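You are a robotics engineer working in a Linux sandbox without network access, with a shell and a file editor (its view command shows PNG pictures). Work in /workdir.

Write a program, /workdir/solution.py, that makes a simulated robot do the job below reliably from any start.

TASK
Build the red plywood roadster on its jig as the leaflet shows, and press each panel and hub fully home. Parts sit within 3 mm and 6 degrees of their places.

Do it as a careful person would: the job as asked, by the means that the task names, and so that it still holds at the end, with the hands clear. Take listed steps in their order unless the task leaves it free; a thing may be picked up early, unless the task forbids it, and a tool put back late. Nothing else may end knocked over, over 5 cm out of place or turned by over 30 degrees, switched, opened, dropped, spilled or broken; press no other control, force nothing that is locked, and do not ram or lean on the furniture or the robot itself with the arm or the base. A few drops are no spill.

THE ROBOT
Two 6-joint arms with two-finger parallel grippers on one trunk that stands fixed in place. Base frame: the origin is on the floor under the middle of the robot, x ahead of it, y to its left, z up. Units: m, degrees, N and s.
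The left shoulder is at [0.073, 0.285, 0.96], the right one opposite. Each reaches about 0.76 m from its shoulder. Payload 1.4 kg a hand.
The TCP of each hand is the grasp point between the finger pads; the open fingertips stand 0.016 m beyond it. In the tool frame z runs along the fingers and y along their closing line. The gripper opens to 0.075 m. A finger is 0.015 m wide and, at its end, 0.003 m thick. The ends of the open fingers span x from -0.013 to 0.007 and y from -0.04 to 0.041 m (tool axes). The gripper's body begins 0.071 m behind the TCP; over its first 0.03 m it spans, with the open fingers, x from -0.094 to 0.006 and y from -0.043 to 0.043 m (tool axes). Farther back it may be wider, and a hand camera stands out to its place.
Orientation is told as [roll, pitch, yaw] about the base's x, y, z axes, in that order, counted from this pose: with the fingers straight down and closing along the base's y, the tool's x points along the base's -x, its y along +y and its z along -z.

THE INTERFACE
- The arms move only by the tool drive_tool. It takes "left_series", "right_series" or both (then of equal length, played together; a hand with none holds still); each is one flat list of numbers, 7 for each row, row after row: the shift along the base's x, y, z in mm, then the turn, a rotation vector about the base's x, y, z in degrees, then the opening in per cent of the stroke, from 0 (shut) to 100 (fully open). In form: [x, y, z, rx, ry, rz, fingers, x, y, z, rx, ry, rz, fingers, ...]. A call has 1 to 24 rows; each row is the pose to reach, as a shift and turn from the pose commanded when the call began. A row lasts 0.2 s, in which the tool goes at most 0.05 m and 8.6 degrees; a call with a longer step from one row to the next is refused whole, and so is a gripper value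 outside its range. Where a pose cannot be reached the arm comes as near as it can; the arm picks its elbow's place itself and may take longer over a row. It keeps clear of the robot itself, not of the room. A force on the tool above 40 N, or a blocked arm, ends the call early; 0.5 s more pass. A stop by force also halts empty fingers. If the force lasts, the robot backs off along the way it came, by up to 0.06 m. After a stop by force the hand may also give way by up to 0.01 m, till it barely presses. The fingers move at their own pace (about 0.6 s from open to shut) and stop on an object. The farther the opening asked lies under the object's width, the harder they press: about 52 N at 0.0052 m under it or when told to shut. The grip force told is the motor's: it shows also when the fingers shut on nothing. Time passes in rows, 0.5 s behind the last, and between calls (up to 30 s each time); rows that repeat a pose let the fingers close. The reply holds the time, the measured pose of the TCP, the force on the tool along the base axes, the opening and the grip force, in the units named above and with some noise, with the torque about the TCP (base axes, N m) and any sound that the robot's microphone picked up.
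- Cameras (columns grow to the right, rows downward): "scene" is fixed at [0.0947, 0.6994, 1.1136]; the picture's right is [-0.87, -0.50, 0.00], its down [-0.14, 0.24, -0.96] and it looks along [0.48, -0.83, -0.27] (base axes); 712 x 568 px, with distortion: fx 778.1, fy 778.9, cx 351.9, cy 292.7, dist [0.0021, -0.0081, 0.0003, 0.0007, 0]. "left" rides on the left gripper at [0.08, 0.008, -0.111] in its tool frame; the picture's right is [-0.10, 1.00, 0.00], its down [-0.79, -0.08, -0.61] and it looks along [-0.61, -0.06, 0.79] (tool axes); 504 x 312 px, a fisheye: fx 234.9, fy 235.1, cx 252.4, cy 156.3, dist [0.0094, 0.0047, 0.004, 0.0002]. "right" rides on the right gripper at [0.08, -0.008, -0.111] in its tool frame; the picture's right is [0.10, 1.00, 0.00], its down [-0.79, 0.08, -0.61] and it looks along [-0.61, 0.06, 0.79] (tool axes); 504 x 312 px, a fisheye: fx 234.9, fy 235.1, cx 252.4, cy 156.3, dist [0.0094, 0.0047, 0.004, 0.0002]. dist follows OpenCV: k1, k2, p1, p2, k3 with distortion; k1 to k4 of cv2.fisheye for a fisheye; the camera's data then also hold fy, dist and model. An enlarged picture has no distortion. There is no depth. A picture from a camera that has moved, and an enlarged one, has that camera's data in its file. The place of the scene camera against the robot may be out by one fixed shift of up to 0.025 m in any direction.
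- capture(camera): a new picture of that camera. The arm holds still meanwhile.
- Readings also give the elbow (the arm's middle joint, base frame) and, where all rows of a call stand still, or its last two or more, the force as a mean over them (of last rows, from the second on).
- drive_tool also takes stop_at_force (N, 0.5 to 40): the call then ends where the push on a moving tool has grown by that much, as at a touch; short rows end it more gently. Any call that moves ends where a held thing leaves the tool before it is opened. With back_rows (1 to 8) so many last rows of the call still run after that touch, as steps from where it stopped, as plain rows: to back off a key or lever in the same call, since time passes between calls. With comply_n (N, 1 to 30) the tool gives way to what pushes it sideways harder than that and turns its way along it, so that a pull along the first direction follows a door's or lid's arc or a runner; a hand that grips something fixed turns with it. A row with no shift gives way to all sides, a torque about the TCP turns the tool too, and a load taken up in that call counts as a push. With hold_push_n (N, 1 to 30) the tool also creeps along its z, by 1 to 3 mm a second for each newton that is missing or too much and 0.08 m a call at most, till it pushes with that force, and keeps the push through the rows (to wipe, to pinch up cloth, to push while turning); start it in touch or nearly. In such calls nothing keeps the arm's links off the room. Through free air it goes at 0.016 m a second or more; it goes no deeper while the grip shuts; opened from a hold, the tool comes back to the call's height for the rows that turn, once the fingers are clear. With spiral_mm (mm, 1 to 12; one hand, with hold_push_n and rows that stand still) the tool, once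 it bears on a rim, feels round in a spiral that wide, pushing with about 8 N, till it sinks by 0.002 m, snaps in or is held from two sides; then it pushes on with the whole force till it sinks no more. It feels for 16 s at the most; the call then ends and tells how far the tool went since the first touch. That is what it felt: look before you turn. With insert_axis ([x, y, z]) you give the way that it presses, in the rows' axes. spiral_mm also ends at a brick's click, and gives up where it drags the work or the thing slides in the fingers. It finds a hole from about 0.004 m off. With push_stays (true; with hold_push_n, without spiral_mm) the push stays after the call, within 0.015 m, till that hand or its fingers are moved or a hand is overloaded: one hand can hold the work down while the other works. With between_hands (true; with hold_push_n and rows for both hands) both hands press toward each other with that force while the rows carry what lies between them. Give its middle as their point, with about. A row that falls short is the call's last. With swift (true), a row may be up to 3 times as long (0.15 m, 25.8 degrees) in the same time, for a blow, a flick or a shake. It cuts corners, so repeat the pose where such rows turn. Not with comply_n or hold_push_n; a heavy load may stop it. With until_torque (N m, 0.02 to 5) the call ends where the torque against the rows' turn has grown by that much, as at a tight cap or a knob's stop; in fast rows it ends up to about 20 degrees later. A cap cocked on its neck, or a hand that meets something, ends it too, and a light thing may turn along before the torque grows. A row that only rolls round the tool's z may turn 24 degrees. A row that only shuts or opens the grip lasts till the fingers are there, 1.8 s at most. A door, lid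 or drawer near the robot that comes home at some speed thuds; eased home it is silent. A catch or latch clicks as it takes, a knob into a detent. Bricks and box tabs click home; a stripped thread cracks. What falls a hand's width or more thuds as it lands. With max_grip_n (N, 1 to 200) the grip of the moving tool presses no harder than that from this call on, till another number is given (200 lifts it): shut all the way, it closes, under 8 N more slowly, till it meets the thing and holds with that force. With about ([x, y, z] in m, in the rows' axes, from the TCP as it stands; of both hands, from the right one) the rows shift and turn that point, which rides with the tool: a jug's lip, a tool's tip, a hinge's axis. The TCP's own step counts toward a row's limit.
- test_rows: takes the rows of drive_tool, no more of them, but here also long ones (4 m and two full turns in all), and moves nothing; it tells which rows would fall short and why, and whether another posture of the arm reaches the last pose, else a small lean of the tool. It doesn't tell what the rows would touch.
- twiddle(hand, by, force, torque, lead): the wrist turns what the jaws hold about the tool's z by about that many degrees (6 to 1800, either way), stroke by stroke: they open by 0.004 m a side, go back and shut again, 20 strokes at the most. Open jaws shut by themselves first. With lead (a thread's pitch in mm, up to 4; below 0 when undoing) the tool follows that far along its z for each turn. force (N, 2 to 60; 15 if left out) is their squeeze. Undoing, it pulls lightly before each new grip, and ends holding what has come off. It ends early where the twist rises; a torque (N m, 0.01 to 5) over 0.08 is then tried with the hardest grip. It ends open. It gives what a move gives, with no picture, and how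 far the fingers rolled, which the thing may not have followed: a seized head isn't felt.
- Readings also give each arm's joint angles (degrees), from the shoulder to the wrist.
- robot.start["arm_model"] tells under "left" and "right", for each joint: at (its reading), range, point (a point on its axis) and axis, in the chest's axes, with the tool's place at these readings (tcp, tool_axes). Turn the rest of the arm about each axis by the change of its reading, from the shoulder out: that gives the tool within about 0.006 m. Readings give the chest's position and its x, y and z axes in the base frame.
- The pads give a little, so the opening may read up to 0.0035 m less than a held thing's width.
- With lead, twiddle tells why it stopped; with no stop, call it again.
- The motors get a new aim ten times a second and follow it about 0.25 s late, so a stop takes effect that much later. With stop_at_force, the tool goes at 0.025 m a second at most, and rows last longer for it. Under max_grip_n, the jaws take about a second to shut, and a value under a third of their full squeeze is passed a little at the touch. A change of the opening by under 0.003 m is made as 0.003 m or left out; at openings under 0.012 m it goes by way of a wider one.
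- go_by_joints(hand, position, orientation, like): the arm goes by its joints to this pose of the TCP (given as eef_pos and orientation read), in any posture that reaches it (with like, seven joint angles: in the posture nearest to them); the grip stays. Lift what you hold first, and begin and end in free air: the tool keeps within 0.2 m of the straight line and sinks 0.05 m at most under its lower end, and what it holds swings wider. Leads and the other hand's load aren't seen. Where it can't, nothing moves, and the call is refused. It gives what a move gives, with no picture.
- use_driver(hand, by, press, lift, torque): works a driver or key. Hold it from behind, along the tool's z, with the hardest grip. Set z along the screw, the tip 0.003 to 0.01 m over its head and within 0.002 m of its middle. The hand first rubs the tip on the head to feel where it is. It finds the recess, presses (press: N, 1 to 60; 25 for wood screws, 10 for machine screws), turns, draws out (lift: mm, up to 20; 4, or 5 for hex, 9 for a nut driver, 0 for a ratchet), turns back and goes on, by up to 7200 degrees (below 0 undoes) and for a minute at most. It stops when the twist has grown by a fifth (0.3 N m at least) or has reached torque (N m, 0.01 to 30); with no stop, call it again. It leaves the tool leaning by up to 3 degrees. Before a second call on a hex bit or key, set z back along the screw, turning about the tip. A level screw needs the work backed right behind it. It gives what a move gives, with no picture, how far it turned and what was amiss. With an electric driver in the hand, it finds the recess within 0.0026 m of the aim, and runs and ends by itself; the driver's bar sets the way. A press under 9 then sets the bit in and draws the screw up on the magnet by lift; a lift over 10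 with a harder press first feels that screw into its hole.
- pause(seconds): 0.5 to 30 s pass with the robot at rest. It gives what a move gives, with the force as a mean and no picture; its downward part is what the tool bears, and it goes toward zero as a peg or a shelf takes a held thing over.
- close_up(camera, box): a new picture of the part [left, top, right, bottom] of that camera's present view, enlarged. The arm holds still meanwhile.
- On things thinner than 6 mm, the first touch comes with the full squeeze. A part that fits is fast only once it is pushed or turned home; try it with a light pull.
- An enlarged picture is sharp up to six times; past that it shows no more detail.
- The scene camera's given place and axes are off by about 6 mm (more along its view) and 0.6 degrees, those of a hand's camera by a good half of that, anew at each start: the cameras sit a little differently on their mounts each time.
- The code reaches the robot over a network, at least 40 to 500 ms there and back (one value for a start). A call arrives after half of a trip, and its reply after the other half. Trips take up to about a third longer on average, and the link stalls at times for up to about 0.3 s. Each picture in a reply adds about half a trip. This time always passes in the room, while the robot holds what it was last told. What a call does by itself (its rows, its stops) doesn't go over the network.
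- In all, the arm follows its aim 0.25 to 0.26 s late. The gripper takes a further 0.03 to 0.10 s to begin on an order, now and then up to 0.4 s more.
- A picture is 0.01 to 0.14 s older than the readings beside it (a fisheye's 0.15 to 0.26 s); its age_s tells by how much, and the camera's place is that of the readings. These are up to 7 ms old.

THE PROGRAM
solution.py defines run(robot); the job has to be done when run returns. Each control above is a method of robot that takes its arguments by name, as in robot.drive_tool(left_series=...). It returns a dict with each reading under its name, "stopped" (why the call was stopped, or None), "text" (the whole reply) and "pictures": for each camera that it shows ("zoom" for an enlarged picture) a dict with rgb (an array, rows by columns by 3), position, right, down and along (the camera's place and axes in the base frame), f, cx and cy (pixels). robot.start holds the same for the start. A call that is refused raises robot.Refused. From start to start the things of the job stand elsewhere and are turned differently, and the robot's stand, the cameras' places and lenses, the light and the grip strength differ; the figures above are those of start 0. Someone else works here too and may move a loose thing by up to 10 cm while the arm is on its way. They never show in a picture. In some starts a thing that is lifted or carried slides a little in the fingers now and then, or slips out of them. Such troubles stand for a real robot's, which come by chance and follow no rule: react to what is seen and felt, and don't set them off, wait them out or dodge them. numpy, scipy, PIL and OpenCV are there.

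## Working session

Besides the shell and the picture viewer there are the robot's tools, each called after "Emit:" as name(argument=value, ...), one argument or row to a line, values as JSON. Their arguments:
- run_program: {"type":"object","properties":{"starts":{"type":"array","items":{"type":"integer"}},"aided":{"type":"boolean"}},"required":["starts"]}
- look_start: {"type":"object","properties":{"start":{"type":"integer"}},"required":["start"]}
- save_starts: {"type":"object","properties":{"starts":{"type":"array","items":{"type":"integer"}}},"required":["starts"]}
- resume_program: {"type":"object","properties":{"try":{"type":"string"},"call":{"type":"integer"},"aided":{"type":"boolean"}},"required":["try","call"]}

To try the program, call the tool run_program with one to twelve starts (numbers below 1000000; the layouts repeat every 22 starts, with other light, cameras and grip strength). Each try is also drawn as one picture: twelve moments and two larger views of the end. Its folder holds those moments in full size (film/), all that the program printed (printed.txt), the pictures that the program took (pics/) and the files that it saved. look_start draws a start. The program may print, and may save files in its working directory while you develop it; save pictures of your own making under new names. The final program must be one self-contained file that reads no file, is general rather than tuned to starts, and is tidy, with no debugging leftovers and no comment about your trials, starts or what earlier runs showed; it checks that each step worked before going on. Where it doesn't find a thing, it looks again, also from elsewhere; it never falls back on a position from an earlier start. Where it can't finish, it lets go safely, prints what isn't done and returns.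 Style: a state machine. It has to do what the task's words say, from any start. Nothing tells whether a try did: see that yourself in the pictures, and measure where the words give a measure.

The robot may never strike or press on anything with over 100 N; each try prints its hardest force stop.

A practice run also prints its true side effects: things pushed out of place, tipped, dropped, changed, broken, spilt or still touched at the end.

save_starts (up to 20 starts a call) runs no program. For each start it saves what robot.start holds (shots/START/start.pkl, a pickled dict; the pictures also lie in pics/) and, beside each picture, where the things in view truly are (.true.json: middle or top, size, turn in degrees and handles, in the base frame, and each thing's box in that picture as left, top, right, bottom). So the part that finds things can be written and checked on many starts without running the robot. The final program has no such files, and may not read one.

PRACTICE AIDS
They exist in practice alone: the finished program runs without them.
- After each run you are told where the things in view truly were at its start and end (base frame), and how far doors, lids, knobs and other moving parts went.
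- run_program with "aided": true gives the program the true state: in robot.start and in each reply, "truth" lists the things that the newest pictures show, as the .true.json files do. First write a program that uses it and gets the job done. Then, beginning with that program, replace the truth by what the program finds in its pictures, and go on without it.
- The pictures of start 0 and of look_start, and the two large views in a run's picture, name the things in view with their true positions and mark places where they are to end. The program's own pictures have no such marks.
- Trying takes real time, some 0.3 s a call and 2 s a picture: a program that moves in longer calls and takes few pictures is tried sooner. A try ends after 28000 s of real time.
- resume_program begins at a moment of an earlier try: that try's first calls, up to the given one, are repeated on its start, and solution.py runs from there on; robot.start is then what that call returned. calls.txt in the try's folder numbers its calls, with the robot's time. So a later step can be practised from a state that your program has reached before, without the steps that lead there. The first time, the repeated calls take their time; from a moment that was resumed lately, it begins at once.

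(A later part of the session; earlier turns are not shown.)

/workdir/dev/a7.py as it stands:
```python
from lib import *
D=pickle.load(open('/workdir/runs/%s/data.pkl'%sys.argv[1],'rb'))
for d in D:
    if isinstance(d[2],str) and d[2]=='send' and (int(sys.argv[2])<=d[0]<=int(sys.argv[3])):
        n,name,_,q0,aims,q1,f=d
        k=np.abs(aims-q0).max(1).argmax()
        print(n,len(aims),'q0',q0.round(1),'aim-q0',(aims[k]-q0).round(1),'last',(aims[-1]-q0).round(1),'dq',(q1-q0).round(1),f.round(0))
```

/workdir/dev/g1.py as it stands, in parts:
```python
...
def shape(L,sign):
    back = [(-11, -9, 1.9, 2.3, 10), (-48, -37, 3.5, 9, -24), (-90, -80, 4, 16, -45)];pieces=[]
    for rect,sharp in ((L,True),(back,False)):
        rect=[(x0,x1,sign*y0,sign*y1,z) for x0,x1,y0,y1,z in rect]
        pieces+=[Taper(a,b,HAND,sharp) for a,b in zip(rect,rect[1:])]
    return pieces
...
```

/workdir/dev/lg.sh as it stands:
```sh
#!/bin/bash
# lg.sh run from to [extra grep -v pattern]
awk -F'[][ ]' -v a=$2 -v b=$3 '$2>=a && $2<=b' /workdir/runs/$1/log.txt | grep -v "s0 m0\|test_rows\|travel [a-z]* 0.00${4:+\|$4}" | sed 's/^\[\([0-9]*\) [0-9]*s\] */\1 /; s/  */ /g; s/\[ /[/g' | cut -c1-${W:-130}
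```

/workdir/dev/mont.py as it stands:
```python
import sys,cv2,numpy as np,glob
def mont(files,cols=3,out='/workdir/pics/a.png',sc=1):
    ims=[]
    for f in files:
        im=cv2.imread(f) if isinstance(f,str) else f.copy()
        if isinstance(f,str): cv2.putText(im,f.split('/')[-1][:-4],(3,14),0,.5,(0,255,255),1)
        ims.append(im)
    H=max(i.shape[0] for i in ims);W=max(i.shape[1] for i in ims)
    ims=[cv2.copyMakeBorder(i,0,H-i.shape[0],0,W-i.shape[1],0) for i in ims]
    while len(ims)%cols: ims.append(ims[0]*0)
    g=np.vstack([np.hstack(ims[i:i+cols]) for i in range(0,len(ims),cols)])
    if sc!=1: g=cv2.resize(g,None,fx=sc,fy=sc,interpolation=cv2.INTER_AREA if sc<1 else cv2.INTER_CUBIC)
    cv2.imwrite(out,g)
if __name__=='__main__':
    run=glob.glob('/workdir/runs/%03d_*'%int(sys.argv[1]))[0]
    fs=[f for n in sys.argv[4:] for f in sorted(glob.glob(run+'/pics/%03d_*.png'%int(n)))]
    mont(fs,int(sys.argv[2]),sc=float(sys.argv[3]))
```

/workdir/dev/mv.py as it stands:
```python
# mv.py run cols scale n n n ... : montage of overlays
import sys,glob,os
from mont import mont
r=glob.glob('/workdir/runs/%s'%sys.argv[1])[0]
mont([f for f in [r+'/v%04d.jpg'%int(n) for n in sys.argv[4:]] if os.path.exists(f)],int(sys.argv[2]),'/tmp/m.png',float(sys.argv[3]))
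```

```bash
cd /workdir && cat src/70_planner.py; cat src/55_kinematics.py | sed -n 1,81p
```

```text
# ----------------------------------------------------------------------------------------------------------- planner

FINGERTIP, SPIN_COST = 16.0, 2.0
SIGHT = np.array([(x, y, FINGERTIP) for x in (-12, 3, 18) for y in (-14, 0, 14)], float)
TIP_CORNERS = np.array([(5.5, 0, FINGERTIP), (7, 0, FINGERTIP - 1.5), (-4, 0, FINGERTIP), (-7, 0, FINGERTIP - 1.5)])


class Place:
    """Where a part belongs on the car. It goes in along way, and at each gate, so many mm from home, has to find a
    slot by moving along an axis. It may be let go at loose mm. The last push leans toward the middle of the jig."""

    def __init__(self, name, kind, position, way, gates, loose, flips=(), spins=1):
        self.name, self.kind, self.way, self.gates, self.entry, self.loose = name, kind, way, gates, gates[0][0], loose
        self.level = way @ Z == 0
        self.push = unit(way - 0.15 * Z if self.level else way - 0.12 * np.sign(position[1]) * Y)
        self.poses = [shift(*position) @ turn(180 * flip) @ turn(360 * k / spins * Y)
                      for flip in (0 * Z, *flips) for k in range(spins)]


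def leaflet():
    """The places in the order of the leaflet's steps; within a step, the tail's come first."""
    corners = [(f"{end} {hand}", x, side) for end, x in zip(("rear", "front"), AXLES[::-1])
               for hand, side in SIDES.items()]
    crossing = [(36, Y), (14, X), (5, X)]
    return ([Place(f"{hand} side", "side", (0, side * TRACK, 0), -Z, [(20, Y), (11, X), (6, Y)], 2)
             for hand, side in SIDES.items()]
            + [Place("rear wall", "wall", (REAR_WALL_X, 0, 0), -Z, crossing, 2, [Z]),
               Place("front wall", "wall", (FRONT_WALL_X, 0, 0), -Z, crossing, 2, [Z]),
               Place("tailboard", "tailboard", (TAILBOARD_X, 0, 0), -Z, crossing, 2),
               Place("radiator", "radiator", (RADIATOR_X, 0, 0), -Z, crossing, 2),
               Place("rear deck", "rear deck", (76, 0, 47), -Z, [(8, X)], 1),
               Place("engine cover", "engine cover", (-69.5, 0, 47), -Z, [(8, X)], 1),
               Place("windscreen", "windscreen", (WINDSCREEN_X, 0, 0), -Z, [(40, Y), (18, X), (5, X)], 2)]
            + [Place(f"{name} wheel", "wheel", (x, side * 47.2, AXLE_HEIGHT), -side * Y, [(15.3, X)], 2, [Z], 36)
               for name, x, side in corners]
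            + [Place(f"{name} hub", "hub", (x, side * 54, AXLE_HEIGHT), -side * Y, [(8.5, X)], 0, [Z], 2)
               for name, x, side in corners])


class Grasp:
    """A pose of the tool in a part's frame, with the part's width there and the opening to come at it with.
    Where the part turns as the fingers shut, the tool comes at it in another pose. Not all are fit to put it in."""

    def __init__(self, pose, width, play, cost, approach=None, fit=True):
        self.fit = fit
        self.pose, self.width, self.opening, self.cost = pose, width, min(width + 2 * play, STROKE), cost
        self.approach = pose if approach is None else approach


def grasps(spot, axis, width, depth, play, cost=0.0, about=-Z, angles=range(-70, 71, 5)):
    """The grasps that close along an axis on a spot, with the fingertips by a depth beyond it."""
    for angle, sign in itertools.product(angles, (1, -1)):
        along = apply(turn(angle * axis), about)
        pose = frame(np.cross(sign * axis, along), sign * axis, spot) @ shift(-1, 0, depth - FINGERTIP)
        yield Grasp(pose, width, play, cost)


def rim_grasps(radius, depth, slants, fit=True):
    for angle, slant in itertools.product(range(0, 360, 30), slants):
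        out = apply(turn(angle * Y), Z)
        for grasp in grasps(radius * out, Y, 6, depth, 6, about=-out, angles=[slant]):
            yield Grasp(grasp.pose, 6, 6, abs(slant) / 60, fit=fit)


def panel_grasps(tab):
    return [*grasps((0, 0, 48.5), Y, 2 * tab, 3, 6), *grasps((0, 0, 43), X, 6, 5, 6, 1.0, angles=range(-60, 61, 15))]


def side_grasps():
    found = [grasp for x, z in ((-85, 26), (-54, 26), (-25, 26), (0, 24), (61, 26), (88, 26))
             for grasp in grasps((x, 0, z), Y, 6, 6, 6, abs(x) / 40, angles=range(-60, 61, 10))]
    for first, second in itertools.pairwise(STATIONS):
        middle = (first + second) / 2
        found += grasps((middle, 0, 30), X, second - first - 6.4, 5, 1.6, 1.5 + abs(middle) / 40)
    return found


def cover_grasps(middle, end):
    square = [grasp for about in (-Z, Z) for grasp in grasps((middle, 0, 0), Y, 56, 4, 6, 1.5, about)]
    askew = [Grasp(grasp.pose, 56, 10, 3.5 + abs(skew) / 8, turn(skew * Z) @ grasp.pose)
             for grasp in square[:len(square) // 2] for skew in (-32, -24, -16, -8, 8, 16, 24, 32)]
    return [*square, *askew, *grasps((end, 0, 0), Z, 6, 5, 6, 2.0, -np.sign(end) * X, range(-60, 61, 20))]


def tip_grasps(spot, axis, width, play, toward, most=70):
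    """The grasps that close along an axis, with the foremost corners of the fingertips as far toward as a spot."""
    for lean, sign in itertools.product(range(-most, most + 1, 10), (1, -1)):
        pose = frame(np.cross(sign * axis, apply(turn(lean * axis), toward)), sign * axis, spot)
        yield Grasp(pose @ shift(-TIP_CORNERS[np.argmax(apply(pose, TIP_CORNERS) @ toward)]), width, play, 0)


def pocket_grasps(hub):
    """The grasps across the level diameter of a hub in its rack, as it stands or after it has been spun there."""
    up = hub.pose[2, :3]
    upright = turn(heading(up[[2, 0]]) * Y)
    for way, tilt in itertools.product((Y, -Y), (5, 10, 15, 20)):
        pose = turn(tilt * np.cross(way, Z)) @ frame(way, np.cross(way, Z))
        corners = apply(pose, TIP_CORNERS)
        pose = upright @ shift((1.3 - (corners @ way).max()) * way - (3.3 + corners[:, 2].min()) * Z) @ pose
        yield Grasp(pose, 26, 4, (tilt / 20) ** 2)
        for spin in (*range(-50, -5, 5), *range(10, 55, 5)):
            yield Grasp(turn(spin * Y) @ pose, 26, 4, (tilt / 20) ** 2 + SPIN_COST, pose)


def flat_grasps(normal, spans, skews=(0,)):
    """The grasps on the edges of a part that lies on either face. Each span is a spot, an axis and a width."""
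    for (spot, axis, width), sign, skew in itertools.product(spans, (1, -1), skews):
        swing = twist(np.r_[0, 0, 0, skew * normal], np.array(spot))
        for grasp in tip_grasps(spot + 1.6 * sign * normal, axis, width, 0, sign * normal):
            yield Grasp(grasp.pose, width, 5 + abs(skew) / 3, abs(skew) / 5, swing @ grasp.pose, False)


def edge_grasps(slab):
    """Grasps across the thickness all round a part, to pass it on by."""
    hull = wound(cv2.convexHull(slab.rings[0].astype(np.float32))[:, 0], 1)
    for start, run in zip(hull, np.roll(hull, -1, axis=0) - hull):
        inward, count = unit(run[::-1] * (-1, 1)), int(norm(run) / 25 + 0.55)
        for spot in start + 6 * inward + (np.arange(count)[:, None] + 0.5) / max(count, 1) * run:
            if slab.colour_at(spot + np.array(circle(0, 0, 3.5, 6))).all():
                spot, about = apply(slab.pose, (*spot, 0)), slab.pose[:3, :2] @ inward
                for grasp in grasps(spot, slab.pose[:3, 2], 6, 4, 6, about=about, angles=(-30, 0, 30)):
                    yield Grasp(grasp.pose, 6, 6, 0.5 + norm(spot - (0, 0, 20)) / 50, fit=False)


def shoves(holder, way, near):
    """The poses of the shut fingers beside a rack or stand, from which to push it along a way, best near a point."""
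    outline, way = np.array(rectangle(-1, 1, -1, 1)) * holder.shape.extent[:2], way @ holder.pose[:3, :3]
    for start, run in zip(outline, np.roll(outline, -1, axis=0) - outline):
        inward = unit(np.r_[-run[1], run[0], 0])
        spots = np.linspace(start, start + run, int(norm(run) / 10))[1:-1] if inward @ way > 0.6 else ()
        for spot, lean in itertools.product(spots, (0, 12, 24)):
            spot, over = np.r_[spot, 6] - (9 + lean / 5) * inward, turn(lean * np.cross(Z, way))
            for grasp in tip_grasps(spot, apply(over, way), 0, 0, apply(over, -Z), 50):
                yield Grasp(grasp.pose, 0, 0, norm(apply(holder.pose, spot) - near) / 25 + lean / 20)


def diameters(width):
    return [((0, 0, 0), apply(turn(angle * Y), X), width) for angle in range(0, 180, 15)]


def hub_grasps():
    """The grasps across a hub's diameters. Those that show the camera only its rim cost more."""
    for (_, axis, width), way in itertools.product(diameters(26), (Y, -Y)):
        for grasp in tip_grasps(1.3 * way, axis, width, 4, way, 80):
            grasp.cost = max(0, 2 - 6 * abs(unit(apply(grasp.pose, (80, 0, -111)))[1]))
            yield grasp


def roomy(kind, choices):
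    """Those of some grasps in which neither hand meets the part with its camera, its body or its open fingers."""
    hands, part = [Hand(Body("ghost", None), side) for side in SIDES.values()], [Body(kind, SHAPES[kind])]
    return [grasp for grasp in choices if clearance(hands[0].at(grasp.approach, grasp.opening)[:2], part, 1) > -0.5
            and all(clearance(hand.at(grasp.pose, grasp.opening)[2:], part, 12) >= 12 for hand in hands)]


GRASPS = {
    "side": roomy("side", side_grasps()),
    "wall": panel_grasps(15),
    "radiator": panel_grasps(10),
    "tailboard": panel_grasps(6),
    "windscreen": [*grasps((0, 0, 70), Y, 69, 3.5, 6), *grasps((0, 0, 80), X, 6, 4, 6, 0.5, angles=range(-60, 61, 15))],
    "engine cover": roomy("engine cover", cover_grasps(-6, -38)),
    "rear deck": roomy("rear deck", [*cover_grasps(-1, 33), *grasps((12, 0, 0), Y, 56, 3.5, 6)]),
    "wheel": list(rim_grasps(21, 5, range(-55, 56, 5))),
    "hub": list(hub_grasps()),
}
PRESSING = {"engine cover": list(grasps((-22, 0, 0), Y, 54.5, 3.5, 6))}
PASSING = {kind: roomy(kind, edge_grasps(SHAPES[kind].slabs[0])) for kind in GRASPS}
PASSING.update(wheel=GRASPS["wheel"][::9], hub=list(rim_grasps(9.5, 3.5, range(-40, 41, 10), False)))
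SKEWS = (-30, -15, 0, 15, 30)
STRAY_GRASPS = {
    "side": list(flat_grasps(Y, [((x, 0, 18), Z, 36) for x in (-88, -52, 58, 85)] + [((15, 0, 14), Z, 28)], SKEWS)),
    **{kind: list(flat_grasps(X, [((0, 0, 23.5), Z, 57), ((0, 0, 48.5), Y, 2 * tab)], SKEWS))
       for kind, tab in (("wall", 15), ("radiator", 10), ("tailboard", 6))},
    "windscreen": list(flat_grasps(X, [((0, 0, 23.5), Z, 57), ((0, 0, 80), Z, 8), ((0, 0, 68), Y, 69)], SKEWS)),
    **{kind: list(flat_grasps(Z, [((0, 0, 0), Y, 56)], SKEWS)) for kind in ("engine cover", "rear deck")},
    "wheel": list(flat_grasps(Y, diameters(56))),
}


def square_to(axes, offset):
    """What is left of an offset across some axes."""
    return offset - axes * (axes @ offset)[..., None]


def posture_cost(joints, tools):
    """How awkward postures are: few degrees or mm from a limit, with the wrist folded or the fingers far from upright."""
    margin = np.fmin(slack(joints), 0.02 * (joints[..., 2] - STRAIGHT) ** 2)
    tilt = np.degrees(np.arccos(np.clip(-tools[..., 2, 2], -1, 1)))
    cost = 22 / np.maximum(margin - 2, 0.5) + ((joints[..., 4] - 90) / 45) ** 2 + (tilt / 50) ** 2
    return np.where(margin > 2.5, cost, np.inf)


class Hold:
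    """An arm's grasp on a part at a pose."""

    def __init__(self, arm, grasp, pose, cost):
        self.arm, self.grasp, self.pose, self.cost = arm, grasp, pose, cost


class Site:
    """Where a part is to be held: at any of some poses, with room for the hand at some offsets from there.
    The fingers come open to take it, or else hold it and are to let go with some play. They may have to push there.
    It has a cost if the camera's view is barred at the first two offsets."""

    def __init__(self, poses, offsets, obstacles, play=None, push=None, blindness=4):
        self.poses, self.offsets, self.obstacles, self.play = np.array(poses), offsets, obstacles, play
        self.push, self.blindness, self.crowdings = push, blindness, {}

    def tool(self, grasp):
        return grasp.approach if self.play is None else grasp.pose

    def stations(self, tools):
        """The tool at each offset. Open fingers come square to their closing line."""
        for offset in self.offsets:
            station = tools.copy()
            station[..., :3, 3] += square_to(tools[..., :3, 1], offset) if self.play is None else offset
            yield station

    def costs(self, arm, choices):
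        tools = self.poses @ np.array([self.tool(grasp) for grasp in choices])[:, None]
        costs = np.max([posture_cost(arm.joints_for(station), tools) for station in self.stations(tools)], 0)
        costs += arm.handicap
        return costs if self.push is None else costs + norm(np.cross(tools[..., :3, 2], self.push)) ** 2

    def crowding(self, arm, grasp, tool):
        """The cost of having little room for the fingers and the hand, and things in front of the camera."""
        fingers, hand, hidden = 6.0, 18.0, []
        for station in self.stations(tool):
            bodies = arm.ghost.at(station, grasp.opening if self.play is None else grasp.width + 2 * self.play)
            fingers, hand = clearance(bodies[:2], self.obstacles, fingers), clearance(bodies[2:], self.obstacles, hand)
            if min(fingers, hand / 3) < 0.3:
                return np.inf
            eye = apply(station, arm.mount[:3, 3])
            rays = apply(station, SIGHT) - eye
            hidden.append(np.mean(cast(self.obstacles, eye, unit(rays))[0] < 0.7 * norm(rays)))
        return 4 / (fingers + 0.7) + 18 / (hand + 2) + 40 / (hand + 1) ** 2 - 1 + self.blindness * max(hidden[:2])

    def known_crowding(self, arm, grasp, pose):
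        tool = pose @ self.tool(grasp)
        key = arm.name, np.round(tool + 0.0123, 1).tobytes()
        if key not in self.crowdings:
            self.crowdings[key] = self.crowding(arm, grasp, tool)
        return self.crowdings[key]

    def holds(self, arm, choices, count, source=None):
        """The best holds here; given a source with one pose, only with grasps that also serve there."""
        costs = self.costs(arm, choices) + [[grasp.cost] for grasp in choices]
        costs = costs + source.costs(arm, choices) if source else costs
        found, tried, taken = [], len(self.crowdings), set()
        for index in np.argsort(costs, axis=None)[:np.isfinite(costs).sum()]:
            row, column = divmod(index, len(self.poses))
            enough = len(found) >= count and costs[row, column] > found[count - 1].cost - 0.6
            if enough or len(self.crowdings) > tried + 300:
                break
            grasp, pose = choices[row], self.poses[column]
            if row in taken:
                continue
            cost = costs[row, column] + (source.known_crowding(arm, grasp, source.poses[0]) if source else 0)
            cost += self.known_crowding(arm, grasp, pose) if np.isfinite(cost) else 0
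            if np.isfinite(cost):
                taken.add(row)
                found = sorted(found + [Hold(arm, grasp, pose, cost)], key=lambda hold: hold.cost)
        return found[:count]


def meeting_poses():
    turns = Rotation.random(3000, random_state=0).as_matrix()
    spots = np.array(list(itertools.product((390, 440, 490), (-60, 0, 60), (910, 950))), float)
    poses = np.tile(np.eye(4), (len(turns), 1, 1))
    poses[:, :3, :3], poses[:, :3, 3] = turns, spots[np.arange(len(poses)) % len(spots)]
    return poses


MEETING_POSES, HANDOVER_COST, BACK_OFF = meeting_poses(), 3.0, 50.0


def parting(part, pair):
    """The least gap to the other arm and the part, as either arm comes to a meeting from its rest or goes back."""
    gap = 20.0
    for hold, other in (pair, pair[::-1]):
        still = other.arm.phantom(other.arm.joints_for(part.pose @ other.grasp.pose), other.grasp.opening, [])
        start = hold.arm.joints_for(part.pose @ hold.grasp.pose @ shift(0, 0, -BACK_OFF))
        for share in np.linspace(0, 0.8, 8) ** 2:
            moving = hold.arm.phantom(start + share * (REST - start), hold.grasp.opening, [])
            gap = clearance(moving, still + [part], gap)
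    return max(gap, 0)


def meeting(part, given, taken, obstacles):
    """The best hold in the air for one arm to take a part from the other, if the two grasps leave each other room."""
    pair, gap, best = (given, taken), 20.0, None
    for backs in ((0, 0), (0, 20), (20, 0), (0, BACK_OFF), (BACK_OFF, 0)):
        gap = clearance(*[hold.arm.ghost.at(hold.grasp.pose @ shift(0, 0, -back), hold.grasp.opening)
                          for hold, back in zip(pair, backs)], gap)
    if gap < 4:
        return None
    poses = MEETING_POSES @ shift(-(given.grasp.pose[:3, 3] + taken.grasp.pose[:3, 3]) / 2)
    costs = sum(Site(poses, [0 * Z], []).costs(hold.arm, [hold.grasp])[0] - hold.arm.handicap for hold in pair)
    costs += HANDOVER_COST + 40 / gap + 0.3 * RANDOM.random(len(poses))
    for index in np.argsort(costs)[:min(12, np.isfinite(costs).sum())]:
        if best and best.cost < costs[index] + 1:
            break
        bones, bodies, free = [], [Body(part.name, part.shape, poses[index])], True
        for hold in pair:
            tool = poses[index] @ hold.grasp.pose
            free &= slack(hold.arm.joints_for(tool @ shift(0, 0, -BACK_OFF))) > 5
            joints = links(hold.arm.side, hold.arm.joints_for(tool))[2:5, :3, 3]
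            bones.append(np.vstack([np.linspace(a, b, 8) for a, b in itertools.pairwise(joints)]))
            bodies += hold.arm.ghost.at(tool, hold.grasp.opening)
        if free and norm(bones[0][:, None] - bones[1]).min() > 130 and clearance(bodies, obstacles, 30) >= 30:
            cost = costs[index] + 100 / (parting(bodies[0], pair) + 5) - 4
            best = best if best and best.cost < cost else Hold(taken.arm, taken.grasp, poses[index], cost)
    return best


def route_cost(route):
    return sum(hold.cost for hold in route) if route and all(route) else np.inf


def handovers(part, routes, holds, obstacles, limit=40):
    """Routes that go on from some others to holds of the other arm, over a meeting in the air."""

    def promise(option):
        route, hold = option
        first, second = (apply(end.grasp.pose, (-30, 0, -60)) for end in (route[-1], hold))
        return route_cost(route) + hold.cost + (min(norm(first - second) - 170, 30) / 30) ** 2

    longer = []
    for arm in holds:
        options = itertools.product([route for route in routes if route[-1].arm is not arm], holds[arm])
        longer += [[*route, meeting(part, route[-1], hold, obstacles), hold]
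                   for route, hold in sorted(options, key=promise)[:limit]]
    return sorted(filter(all, longer), key=route_cost)


def best_route(rig, part, source, target, held=None):
    """The holds by which a part gets from its source, or from a present hold, to its target."""
    choices, passing, routes = GRASPS[part.name], PASSING[part.name], []
    racked = part.name == "hub" and part.carrier.name == "wheel rack"
    direct = [held.grasp] if held else list(pocket_grasps(part)) if racked else choices
    for arm in [held.arm] * held.grasp.fit if held else rig.arms:
        for end in target.holds(arm, direct, 1, source):
            routes.append([held or Hold(arm, end.grasp, part.pose, 0), end])
    if min(map(route_cost, routes), default=np.inf) > 12:
        flat = roomy(part.name, STRAY_GRASPS.get(part.name, [])) if part.carrier.name == "table" else []
        takings = choices * (not racked) + passing + flat
        ends = {arm: target.holds(arm, choices, 60) for arm in rig.arms}
        begun = [[held]] if held else [[hold] for arm in rig.arms for hold in source.holds(arm, takings, 8)]
        for count in (1, 2, 3):
            routes += handovers(part, begun, ends, target.obstacles)[:1]
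            if count == 3 or min(map(route_cost, routes), default=np.inf) < 10 + 10 * count:
                break
            middles = {arm: [Hold(arm, grasp, None, grasp.cost) for grasp in passing] for arm in rig.arms}
            begun = handovers(part, begun, middles, target.obstacles, 60)
    best = min(routes, key=route_cost, default=None)
    return best and best[:1] + [hold for hold in best[1:] if hold.pose is not None]
# -------------------------------------------------------------------------------------------------------- kinematics

SIDES = {"left": 1, "right": -1}
LOWEST, HIGHEST = np.array([-148, -88, 2, -88, 2, -118.0]), np.array([173, 118, 175, 88, 178, 118.0])
SHOULDER, UPPER_ARM, FOREARM, WRIST, TOOL = np.array([60, 300, 960.0]), 264, (245, 0, 60), 74, (166.3, 0, -44)
STRAIGHT = np.degrees(np.arctan2(FOREARM[2], FOREARM[0]))
FLANGE = frame(-Z, Y, TOOL)
DOWN, REST = frame(-X, Y), np.array([0, -10, 72, 68, 90, 0.0])


def links(side, joints):
    """The poses of an arm's six joints, and of its TCP."""
    swing = shift(SHOULDER * (1, side, 1)) @ turn(-side * joints[0] * Z)
    shoulder = swing @ shift(20, 0, 0) @ turn(joints[1] * Y)
    elbow = shoulder @ shift(0, 0, UPPER_ARM) @ turn((joints[2] - 90) * Y)
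    pitch = elbow @ shift(FOREARM) @ turn(joints[3] * Y)
    yaw = pitch @ shift(WRIST, 0, 0) @ turn(side * (joints[4] - 90) * Z)
    roll = yaw @ turn(-side * joints[5] * X)
    return np.array([swing, shoulder, elbow, pitch, yaw, roll, roll @ FLANGE])


def forward(side, joints):
    return links(side, joints)[-1]


def jacobian(side, joints, point):
    """The shift of a point that rides with the tool, and its turn, for one degree of each joint."""
    poses = links(side, joints)[:6]
    axes = poses[np.arange(6), :3, [2, 1, 1, 1, 2, 0]] * np.array([-side, 1, 1, 1, side, -side])[:, None]
    return np.c_[np.radians(np.cross(axes, point - poses[:, :3, 3])), axes].T


def backward(side, poses):
    """The joints for one pose or many, NaN where the arm is too short."""
    across, along, position = poses[..., :3, 0], poses[..., :3, 2], poses[..., :3, 3]
    x, y, z = np.moveaxis(position - TOOL[0] * along + TOOL[2] * across - SHOULDER * (1, side, 1), -1, 0)
    swing = np.arctan2(y, x)
    out = np.stack([np.cos(swing), np.sin(swing), 0 * swing], -1)
    aside = np.cross(Z, out)
    yaw = np.arcsin(np.clip(np.sum(along * aside, -1), -1, 1))
    pitch = (np.arctan2(-along[..., 2], np.sum(along * out, -1)) + np.pi / 2) % (2 * np.pi) - np.pi / 2
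    radius, height = np.hypot(x, y) - 20 - WRIST * np.cos(pitch), z + WRIST * np.sin(pitch)
    length = norm(FOREARM)
    cosine = (radius ** 2 + height ** 2 - UPPER_ARM ** 2 - length ** 2) / (2 * UPPER_ARM * length)
    bend = np.arccos(np.where(np.abs(cosine) < 1, cosine, np.nan))
    lean = np.arctan2(radius, height) - np.arctan2(length * np.sin(bend), UPPER_ARM + length * cosine)
    up = out * np.sin(pitch)[..., None] + Z * np.cos(pitch)[..., None]
    roll = np.arctan2(np.sum(poses[..., :3, 1] * up, -1), -np.sum(across * up, -1))
    joints = np.stack([-side * swing, lean, bend, pitch - lean - bend, side * yaw, -side * roll], -1)
    return np.degrees(joints) + (0, 0, STRAIGHT, 90 - STRAIGHT, 90, 0)


def slack(joints):
    """How many degrees the joints are from a limit, a stretched elbow or a folded wrist."""
    margins = np.minimum(joints - LOWEST, HIGHEST - joints) - (0, 0, STRAIGHT + 4, 0, 10, 0)
    return np.nan_to_num(margins.min(-1), nan=-99)


class Linkage(Body):
    """The end of an arm on its stand. Its errors are the offsets of the six joints from their readings."""

    def __init__(self, side, stand, joints, reading):
        super().__init__("linkage", None, carrier=stand)
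        self.side, self.offsets = side, np.zeros(6)
        self.read(joints, reading)

    def at(self, joints):
        return forward(self.side, joints + self.offsets)

    def read(self, joints, reading):
        self.joints, self.reading = joints, reading
        self.local = self.at(joints) @ inverse(forward(self.side, joints)) @ reading

    def effect(self, pivot):
        stand = self.carrier.pose
        rates = jacobian(self.side, self.joints + self.offsets, apply(inverse(stand), pivot))
        return np.kron(np.eye(2), stand[:3, :3]) @ rates

    def correct(self, error):
        self.offsets = self.offsets + error
        self.read(self.joints, self.reading)
```

```bash
cd /workdir && W=150 dev/lg.sh 041_start84 975 1066 "see chassis.*m[0-9] \[\|see .*rack\|see jig\|stand" | head -100; cd dev; python3 a7.py 041_start84 988 990 | cut -c1-200;  python3 a7.py 041_start78 819 821 | cut -c1-200
```

```text
976 see chassis S q0.87 s2807 m1 [0. -0.1 0. 0. 0. -0.1]
976 see chassis Z q0.77 s483 m2 [1.1 1.4 -0.1 -0.1 -0.1 0.1]
976 see wheel S q0.91 s33 m2 [0. -0. -0.4 0. -0.1 -0. ]
976 see wheel Z q0.54 s100 m2 [0.1 -0.1 0.2 -0. 0.2 0. ]
976 servo l [0.5 0. 0.4 -0.1 0.1 -0.2] -> [0.5 0. 0.4 -0.1 0.1 -0.2] n 0
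976 STATE insert rear left wheel t=1289
979 see chassis S q0.88 s2790 m0 [0. -0.1 0. 0.1 -0. -0. ]
979 see chassis Z q0.76 s447 m1 [-0.1 -0.5 0.3 -0.2 0. -0. ]
979 see wheel S q0.90 s37 m0 [0. -0. 0. -0. -0.1 0. ]
979 see wheel Z q0.54 s99 m0 [-0. 0. 0. 0. 0.2 -0. ]
979 gate 15.30 [0.5 13.2 0.6 -1.3 -0.1 -0.4] [-1.86 0.78 -0.28]
983 see chassis S q0.87 s2731 m2 [-0. -0.1 0. 0.1 -0. -0.7]
983 see chassis Z q0.73 s374 m11 [-1.5 -3.3 0. -0.2 -0.1 -0.3]
983 see wheel S q1.00 s10 m0 BAD [-0.1 0. 0. -0. 0. -0. ]
983 see wheel Z q0.45 s93 m0 [-0.2 -0. 0.1 -0. 0.3 -0. ]
983 gate end [-1. 2.2 0.5 -0.8 0.7 0.5] [-1.23 1.53 -0.92]
983 STATE let_go rear left wheel t=1298
987 see chassis S q0.87 s2735 m0 [-0. -0. 0. 0.1 0. 0. ]
987 see chassis Z q0.61 s409 m15 [1.1 2.9 -0.1 0.3 -0.1 0.3]
987 see wheel S q0.95 s12 m0 BAD [0.1 -0. -0. -0. -0.2 0. ]
987 see wheel Z q0.45 s97 m0 BAD [-0.1 0. 0.1 -0. -0. 0.1]
987 TROUBLE Setback in let_go: the rear left wheel is not in its place
987 STATE recover rear left wheel t=1302
989 STATE carry rear left wheel t=1308
991 see wheel S q0.88 s227 m0 [-0.3 -0.1 0.3 -0.2 -0.3 0.2]
991 see wheel Z q0.63 s112 m1 [-0.1 0.2 0. 0.1 -0. -0. ]
991 held off plan by [0.21 -0.03 0.08 -0.42 0. -0.09]
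991 ['left', 'left'] 5.57
991 STATE offer rear left wheel t=1308
996 see chassis F q0.74 s586 m1 [0.5 -0.3 -0. -0.1 0.1 0.4]
996 see chassis S q0.86 s2496 m4 [-0.1 0.2 0. -0.1 -0. 0. ]
996 see chassis Z q0.79 s854 m2 [-0.2 0.2 0.2 -0.2 -0. -0.1]
996 see wheel F q0.69 s43 m1 [0.9 -0.2 0.3 -0.3 -0.6 0.1]
996 see wheel S q0.87 s225 m6 [-0.5 0.1 -0.8 0.1 0.1 -0. ]
996 see wheel Z q0.69 s94 m3 [0.2 0.1 0. 0.1 0.2 0. ]
999 see chassis S q0.87 s2803 m0 [-0. -0. 0. 0.1 -0. -0. ]
999 see chassis Z q0.79 s457 m1 [-0.4 -0.6 -0.5 -0.1 -0.1 -0.1]
999 see wheel S q0.92 s28 m0 [0.1 -0. -0.2 -0. -0.1 -0. ]
999 see wheel Z q0.58 s104 m1 [-0.1 -0.1 0.1 0.1 0. -0.1]
1004 servo l [0.8 -3.6 2.4 0.1 -0.3 -0.3] -> [-0.7 -0.3 -0. -0.2 0.4 -0.2] n 5
1006 see chassis S q0.87 s2819 m0 [-0. -0. 0. 0. -0. 0.]
1006 see chassis Z q0.76 s452 m2 [0.9 1.2 0.3 -0.1 -0. 0.1]
1006 see wheel S q0.90 s33 m0 [-0. 0. 0. -0. 0. -0.]
1006 see wheel Z q0.56 s105 m0 [-0.1 0. 0. 0.1 0.5 -0. ]
1007 servo l [0.6 1.2 0.3 -0.3 -0.1 -0. ] -> [-0.4 -0.3 -0. -0.5 0.1 -0.5] n 1
1009 see chassis S q0.87 s2816 m0 [-0. -0. 0. 0. -0. 0.]
1009 see chassis Z q0.77 s458 m1 [-0.4 -0.6 -0.2 -0.1 -0. -0. ]
1009 see wheel S q0.90 s34 m0 [0.2 -0. 0. 0. -0.1 -0. ]
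1009 see wheel Z q0.58 s98 m0 [-0.1 0. 0. -0. 0.3 0.1]
1009 servo l [-0. -0.4 -0.1 -0.6 -0.1 -0.6] -> [-0. -0.4 -0.1 -0.6 -0.1 -0.6] n 0
1009 STATE insert rear left wheel t=1328
1012 see chassis S q0.88 s2797 m0 [-0. 0. 0. 0. 0. 0.]
1012 see chassis Z q0.75 s420 m3 [-0.3 -1.2 0. -0.1 -0. -0.2]
1012 see wheel S q0.89 s39 m0 [0.1 -0. -0.2 -0. -0.2 0. ]
1012 see wheel Z q0.54 s105 m1 [-0.1 -0. 0.1 0.1 0.1 -0.1]
1012 gate 15.30 [-0.6 12.8 0.6 -0.8 0.2 -0.4] [-3.21 1.76 -0.5 ]
1016 see chassis S q0.87 s2738 m3 [0. -0.2 -0. 0.1 -0. -0.5]
1016 see chassis Z q0.75 s432 m2 [-0.6 -1.4 0.2 -0.2 -0.1 -0.1]
1016 see wheel S q0.90 s16 m0 [0. 0. 0. -0. -0.1 0. ]
1016 see wheel Z q0.51 s96 m0 [-0. 0. 0. -0. 0.2 -0. ]
1016 gate end [-0.7 6.8 0.4 -1.8 1.2 0.5] [-0.36 0.99 -1. ]
1016 STATE let_go rear left wheel t=1336
1020 see chassis S q0.87 s2745 m0 [-0. -0.1 0.1 0.1 -0. -0. ]
1020 see chassis Z q0.72 s414 m1 [-0.1 0.5 -0.2 0.2 -0.1 0.1]
1020 see wheel S q0.94 s16 m0 [-0.1 0. 0.1 0. 0.1 -0. ]
1020 see wheel Z q0.54 s95 m0 [-0. 0.1 0. -0. 0. 0.1]
1022 STATE check rear left wheel t=1346
1025 see chassis F q0.73 s597 m2 [1.2 0.8 0.4 -0. 0.1 -0.1]
1025 see chassis S q0.87 s2784 m1 [-0.2 -0. -0. -0. -0. -0.2]
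1025 see chassis Z q0.67 s513 m1 [-0.1 0.1 0.1 -0.1 -0. -0. ]
1025 see wheel F q0.64 s35 m0 [0.6 0.1 -0.2 -0.8 -1.5 0. ]
1025 see wheel S q0.94 s13 m1 [0.2 -0.1 -0.6 0.2 0.3 -0.1]
1025 see wheel Z q0.62 s120 m5 [-0.3 0.2 -0.1 0.6 -1.4 0.1]
1025 == final rear left wheel True False [0.5 6.6 -1. 0.1 -2.6 -0.1]
1025 STATE regrasp rear left wheel t=1346
1025 == again left 5.93
1031 see chassis F q0.73 s625 m1 [0.1 -0.6 -0.3 0.1 -0. 0. ]
1031 see chassis S q0.87 s2837 m0 [-0.1 -0. 0. -0. -0. 0. ]
1031 see chassis Z q0.70 s454 m1 [-0.1 0.1 0. -0. 0. -0. ]
1031 see wheel F q0.63 s53 m1 [0.1 -0.1 -0. -0. -0.4 0. ]
1031 see wheel S q0.95 s11 m0 BAD [-0. 0. 0. -0. -0.2 -0. ]
1031 see wheel Z q0.60 s138 m1 [-0. 0.1 0.1 -0.1 -0.3 -0. ]
1032 servo l [-1.4 -0.8 -3.2 0.1 0.1 -0. ] -> [-1.4 -0.8 -3.2 0.1 0.1 -0. ] n 0
1035 see chassis S q0.87 s2548 m1 [-0. 0. 0. -0. 0. 0.]
1035 see chassis Z q0.69 s429 m3 [-1.1 -0.5 -0.6 -0.1 -0.1 -0. ]
1035 see wheel S q0.98 s14 m0 [-0. 0. 0. -0. -0. -0.]
1035 see wheel Z q0.47 s98 m1 [-0. -0. 0. -0.1 0. -0. ]
1040 servo l [-1.2 -0.9 -5.5 0.1 0.3 0. ] -> [-0.5 0. -0.1 0. 0.4 -0.1] n 5
1041 == width 5.40 6 [0.71 0.76 0.01 -0.02 -0.42 0.24]
1043 see chassis S q0.87 s2748 m0 [-0. -0.1 0. 0. -0. -0. ]
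1043 see chassis Z q0.69 s424 m1 [0.1 0.7 0. -0. -0. 0.1]
1043 see wheel S q1.00 s11 m0 BAD [0.6 -0.1 -0. -0.1 -0.6 0.1]
1043 see wheel Z q0.50 s98 m1 [-0. -0.1 0.9 0.1 0.4 -0.1]
1043 STATE insert rear left wheel t=1370
1047 see chassis S q0.86 s2713 m0 [0. -0.1 0. 0. 0. -0. ]
1047 see chassis Z q0.69 s377 m10 [-0.8 -3.4 0.6 -0.4 -0. -0.3]
1047 see wheel Z q0.43 s95 m0 BAD [-0. 0.1 0.1 0.1 0.2 0. ]
1047 see wheel Z q0.38 s97 m2 BAD [-1.7 0.3 1.3 0.2 6.8 -0.2]
1047 gate end [-0.1 -0.2 0.6 -0.2 -0.1 -0. ] [3.69 0.97 -0.33]
1047 STATE let_go rear left wheel t=1376
988 10 q0 [ 27.6  62.   56.1  21.4 106.9  20.9] aim-q0 [-2.4 -5.3  6.1 -4.7 -2.1 -2.7] last [-1.9 -3.1  5.  -3.2 -1.1 -1.6] dq [-1.9 -2.6  5.4 -3.2 -1.1 -1.8] [-2.  1. -0.]
989 11 q0 [ 25.7  59.4  61.5  18.2 105.8  19.1] aim-q0 [-0.1 -5.9 -5.6  8.6 -0.  -0. ] last [-0.1 -3.8 -4.4  7.3 -0.  -0. ] dq [ 0.  -3.7 -3.7  6.9 -0.1  0. ] [-2.  1. -0.]
819 10 q0 [ 28.4  58.8  58.2  35.  103.9  29.4] aim-q0 [-2.3 -5.3  6.2 -4.3 -2.  -2.5] last [-1.8 -3.1  5.2 -3.  -0.8 -1.6] dq [-1.7 -2.5  5.4 -4.3 -2.1 -1.5] [1. 0. 0.]
820 11 q0 [ 26.7  56.3  63.6  30.7 101.8  27.9] aim-q0 [-0.  -5.5 -6.2  9.4  0.   0.1] last [-0.  -3.3 -5.3  8.1  0.   0.1] dq [ 0.1 -3.6 -4.5  7.8  0.1 -0.1] [-2. -1. -1.]
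```

```bash
cd /workdir; grep -c . runs/041_start78/log.txt; grep '!!' runs/041_start78/log.txt | grep -v "snap\|test_rows" | cut -c1-150 | head; ls runs/041_start78/v09* runs/041_start78/v10[0-3]* | xargs -n1 basename | tr '\n' ' '; cd dev; python3 mv.py 041_start78 4 0.62 904 946 950 959 1013 1014 1015 1017 1018 1024 1025 1035
```

```text
1656
v0900.jpg v0903.jpg v0904.jpg v0905.jpg v0912.jpg v0913.jpg v0914.jpg v0917.jpg v0918.jpg v0923.jpg v0924.jpg v0928.jpg v0929.jpg v0930.jpg v0932.jpg v0933.jpg v0937.jpg v0938.jpg v0942.jpg v0943.jpg v0946.jpg v0947.jpg v0950.jpg v0951.jpg v0954.jpg v0955.jpg v0958.jpg v0959.jpg v0960.jpg v0966.jpg v0967.jpg v0968.jpg v0971.jpg v0972.jpg v0978.jpg v0979.jpg v0983.jpg v0984.jpg v0991.jpg v0992.jpg v0993.jpg v0997.jpg v0998.jpg v1007.jpg v1008.jpg v1013.jpg v1014.jpg v1015.jpg v1017.jpg v1018.jpg v1024.jpg v1025.jpg v1031.jpg v1032.jpg v1039.jpg 
```

View /tmp/m.png

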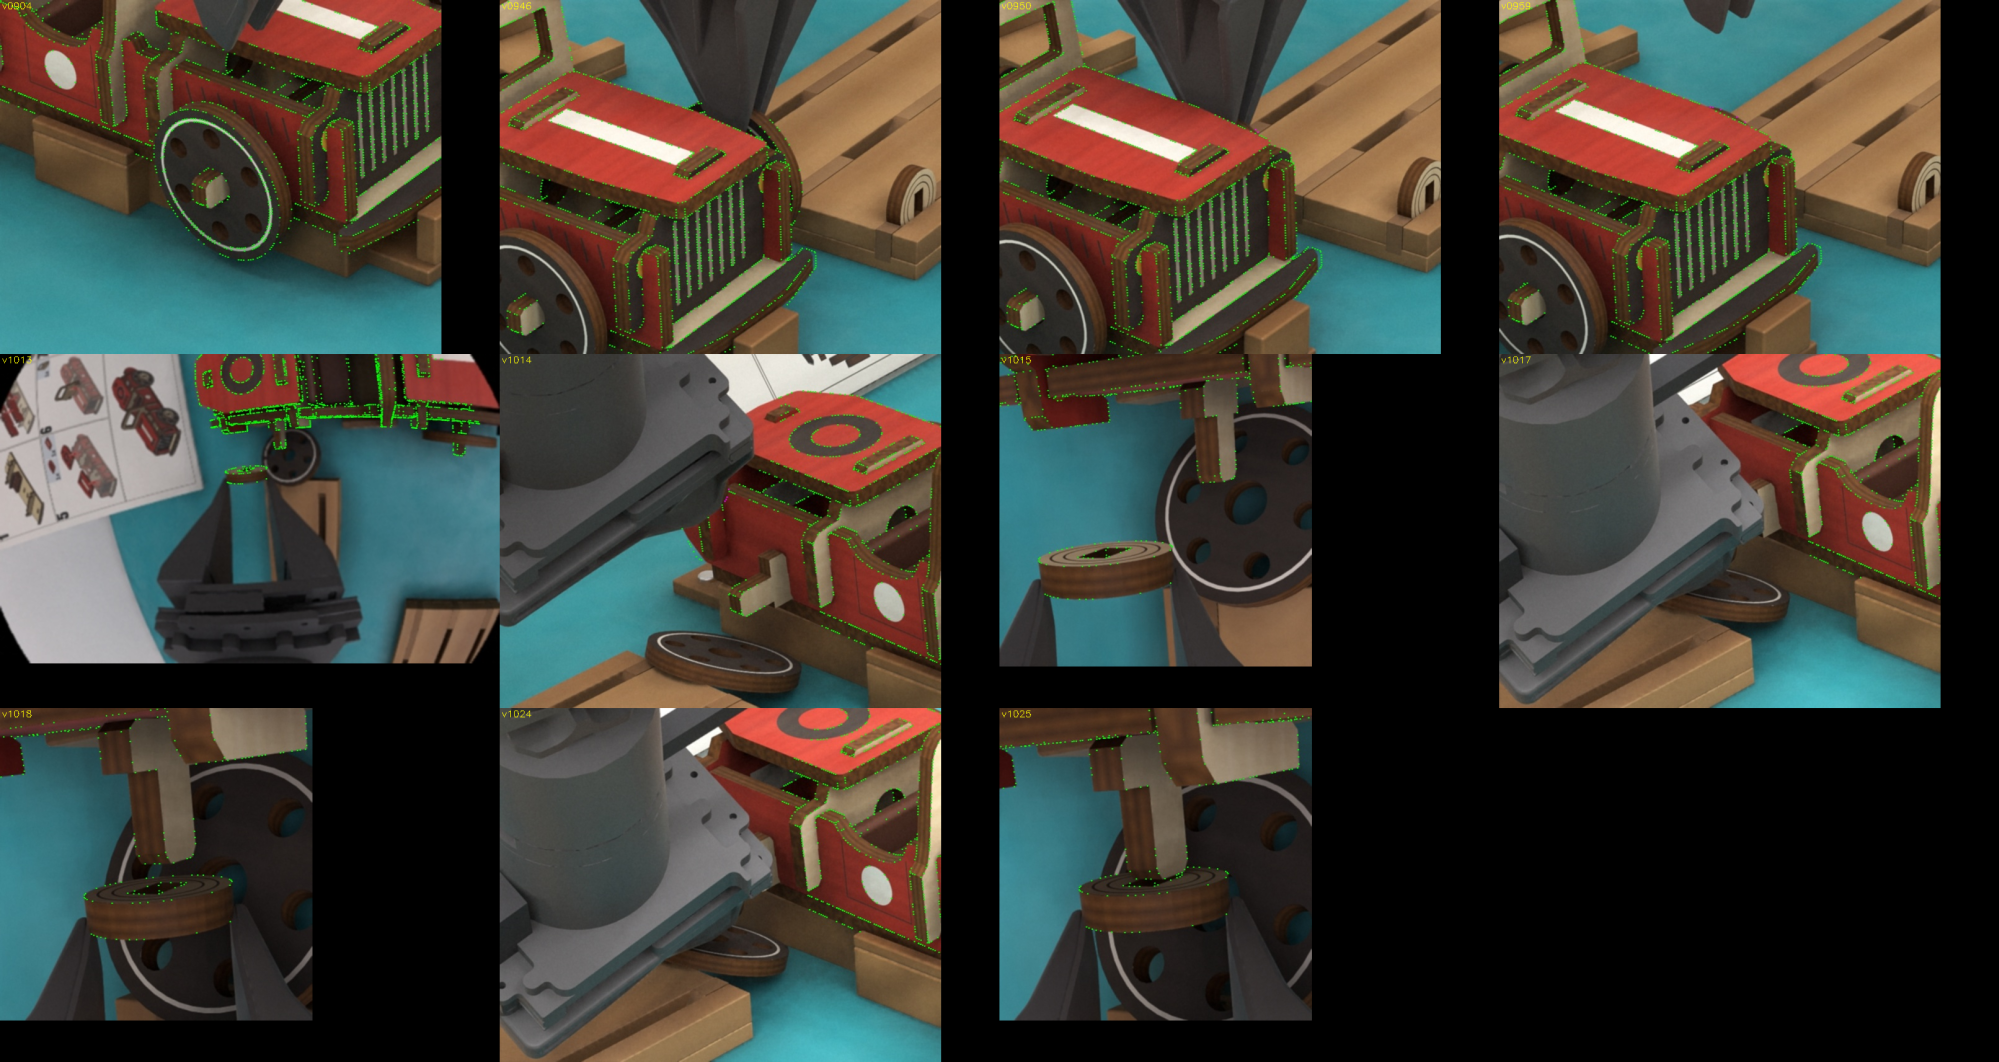

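```bash
cd /workdir; W=150 dev/lg.sh 041_start84 816 850 "see chassis\|rack" | head -30; W=150 dev/lg.sh 041_start68 1236 1280 "see chassis.*m[0-9] \[" | head -50; cd dev; python3 mv.py 041_start84 4 0.62 793 798 815 816 824 829; cp /tmp/m.png /tmp/m1.png; python3 mv.py 041_start68 4 0.62 1242 1252 1256 1275; python3 -c "
import cv2,numpy as np
a=cv2.imread('/tmp/m1.png');b=cv2.imread('/tmp/m.png');w=max(a.shape[1],b.shape[1])
p=lambda x:np.pad(x,((0,0),(0,w-x.shape[1]),(0,0)))
m=np.vstack([p(a),p(b)]);cv2.imwrite('/tmp/m.png',cv2.resize(m,None,fx=.85,fy=.85,interpolation=cv2.INTER_AREA))"
```

```text
816 see windscreen Z q0.40 s148 m27 BAD [19.4 -1.5 2.3 0.8 4.3 0.3]
816 see windscreen Z q0.57 s239 m32 [20.3 -4.5 1.7 0.3 3.6 -0.4]
816 see windscreen S q0.37 s421 m2 BAD [0.1 -0.4 -0.9 -0.2 -0.1 -0. ]
816 see windscreen Z q0.62 s147 m3 [0.9 2.7 -0.6 0.1 0.4 0.2]
816 see windscreen Z q0.84 s232 m0 [0.1 0. 0. -0. -0.1 -0. ]
816 see windscreen S q0.36 s418 m8 BAD [1. -0.7 -1.1 -0.2 -0.1 -0.2]
816 confirm 0.57 796 [555.37 306.62 792.7 ] [-0.07 0. 1. ]
816 STATE choose windscreen t=1059
816 == windscreen 7.90 ['left', 'left']
816 STATE pick windscreen t=1059
825 see windscreen F q0.69 s154 m0 [0.5 -0. -0.1 -0. 0. 0. ]
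825 see windscreen S q0.00 s420 m0 BAD [-0. 0. -0. -0. -0. 0.]
825 see windscreen Z q0.59 s478 m1 [0.1 0.1 -0. -0. 0. -0.1]
825 see windscreen Z q0.59 s481 m0 [0.5 0.1 -0.1 0. 0.3 -0.1]
825 see windscreen S q0.00 s411 m0 BAD [0.1 -0.1 -0. -0. 0. 0. ]
825 see windscreen F q0.69 s157 m0 [0. -0. -0. 0. 0. 0.]
827 servo l [-2.1 -1.6 -0.8 0. 0.2 -0.3] -> [-0.1 -0.6 -0.1 0.5 -0.4 -0.1] n 1
830 see windscreen S q0.00 s350 m0 BAD [0. -0. -0. -0. 0. -0.]
830 see windscreen Z q0.68 s363 m1 [0. -0. -0. -0. -0.1 -0.1]
830 see windscreen Z q0.68 s365 m0 [0.1 -0. 0. -0.2 -0.3 -0.3]
830 see windscreen S q0.00 s355 m0 BAD [0. -0. -0. 0. 0. 0.]
838 servo l [0.1 -1.3 -3.6 0.2 -0.2 -0.5] -> [-0.6 -0.3 -0.2 0. 0.1 -0.2] n 8
839 == width 67.00 69 [1.69 1.05 2.27 0.29 -0.45 0.28]
841 STATE carry windscreen t=1100
843 see windscreen S q0.00 s413 m0 BAD [0.6 -0.2 0.2 -0.1 -0.6 0.1]
843 see windscreen Z q0.74 s564 m8 [1.3 -0.6 -0. -1.4 -0.2 -0.1]
843 see windscreen Z q0.75 s564 m3 [1.3 -0.6 -0. -1.4 -0.2 -0.1]
843 see windscreen S q0.00 s406 m0 BAD [0.2 -0.1 0. 0. 0. 0. ]
843 held off plan by [0.41 -0.46 2.31 1.37 -0.2 0.13]
843 ['left', 'left'] 4.61
1239 servo r [-0. 0. -3.4 0.3 -0.2 -0.1] -> [-0.1 0.3 -1.1 0.2 -0.5 -0.3] n 5
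1239 STATE insert rear right hub t=1944
1242 see chassis S q0.83 s1662 m1 [0.1 0.1 -0. -0. 0. 0.3]
1242 see chassis Z q0.71 s147 m1 [0.8 0.3 -0. 0.3 -0.2 -0. ]
1242 see hub Z q0.63 s36 m0 [0.1 -0. -0.1 0.2 -0. 0.1]
1242 gate 8.50 [-0.3 -6.9 1.5 -2.1 -0.9 -3.4] [-1.39 -1.42 -0.28]
1245 see chassis S q0.83 s1683 m0 [0. 0. 0. 0. -0. 0.]
1245 see chassis Z q0.71 s161 m4 [0.8 -2. 0.1 0.1 0.1 -0. ]
1245 see hub Z q0.87 s75 m0 [-0.1 0. 0.1 -0.3 -0.1 -0.1]
1250 servo r [0.3 -2.4 -1.3 0.3 0.2 0.2] -> [0.1 -1.5 -1. -0.5 0.4 0.1] n 5
1252 see chassis S q0.84 s1678 m0 [-0. 0. 0. 0. -0. 0.]
1252 see chassis Z q0.67 s137 m2 [-1. 1.1 0.7 0. -0. 0.1]
1252 see hub Z q0.91 s95 m0 [-0.1 0. 0.1 0.1 -0.1 0. ]
1253 servo r [-1.2 -0.2 -0.5 -0.4 0.5 0.3] -> [0.2 -0.1 -0.1 -0.4 0.2 0.2] n 1
1255 see chassis S q0.84 s1676 m0 [-0. 0. 0. 0. 0. -0.]
1255 see chassis Z q0.72 s134 m0 [-0.4 0.2 0.2 0. 0. 0.1]
1255 see hub Z q0.91 s96 m0 [-0. 0. 0.1 -0. -0. -0. ]
1255 servo r [-0.5 -0.1 -0.3 -0.3 0.3 0.3] -> [-0.5 -0.1 -0.3 -0.3 0.3 0.3] n 0
1258 see chassis S q0.84 s1653 m0 [0. 0. 0. -0. 0. 0.1]
1258 see chassis Z q0.72 s153 m1 [0.7 0.3 -0.2 0.2 -0.2 -0.1]
1258 see hub Z q1.00 s22 m0 [0. 0. -0. 0.1 -0. 0.1]
1258 gate 8.50 [-0.6 -4.9 1. -0.3 -1. -3.2] [3.29 1.05 -0.53]
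1262 see chassis S q0.82 s1650 m5 [0.2 0.2 -0.1 -0. 0. 0.9]
1262 see chassis Z q0.73 s142 m5 [-1.1 1.7 0.8 0.4 -0.1 0.3]
1262 see hub Z q1.00 s19 m0 [-0. -0. 0. -0. -0. -0.]
1262 gate end [-0.8 -1.4 1. -1. -0.8 -4.2] [-1.01 -3.47 -0.38]
1262 STATE press rear right hub t=1972
1264 == push 14 False [-0.5 0.3 -0.1 -1. -0.6 -4.2] 24.20
1266 == push 20 False [-0.1 1.5 -0.2 -1.1 -0.5 -4.4] 24.20
1268 == push 26 False [0.4 1.9 -0.4 -1.2 -0.6 -4.6] 24.20
1270 !! drive_tool stopped in row 9 (right hand): the arm was blocked; the commanded pose is now the measured one ['stopped in row 9 (right hand): the
1270 == push 32 False [0.1 5.2 0.6 -0.8 -0.9 -4.4] 24.20
1270 STATE let_go rear right hub t=1988
1275 see chassis S q0.82 s1609 m5 [0. -0.2 0.1 -0. -0. 2.5]
1275 see chassis Z q0.73 s135 m1 [0.5 -0.9 0.5 0.1 -0.1 0. ]
1275 TROUBLE Setback in let_go: the rear right hub is not in its place
1275 STATE recover rear right hub t=1992
1277 STATE carry rear right hub t=1999
1279 see hub S q0.96 s97 m2 [-0.6 1.1 -0.2 2. 0.5 3.3]
1279 see hub Z q0.99 s109 m3 [0.1 -1.2 -0. -0.5 0.1 -0.1]
1279 held off plan by [-0.37 0.96 -0.16 -1.49 -0.83 -3.09]
1279 ['right', 'right'] 10.37
1279 STATE offer rear right hub t=1999
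```

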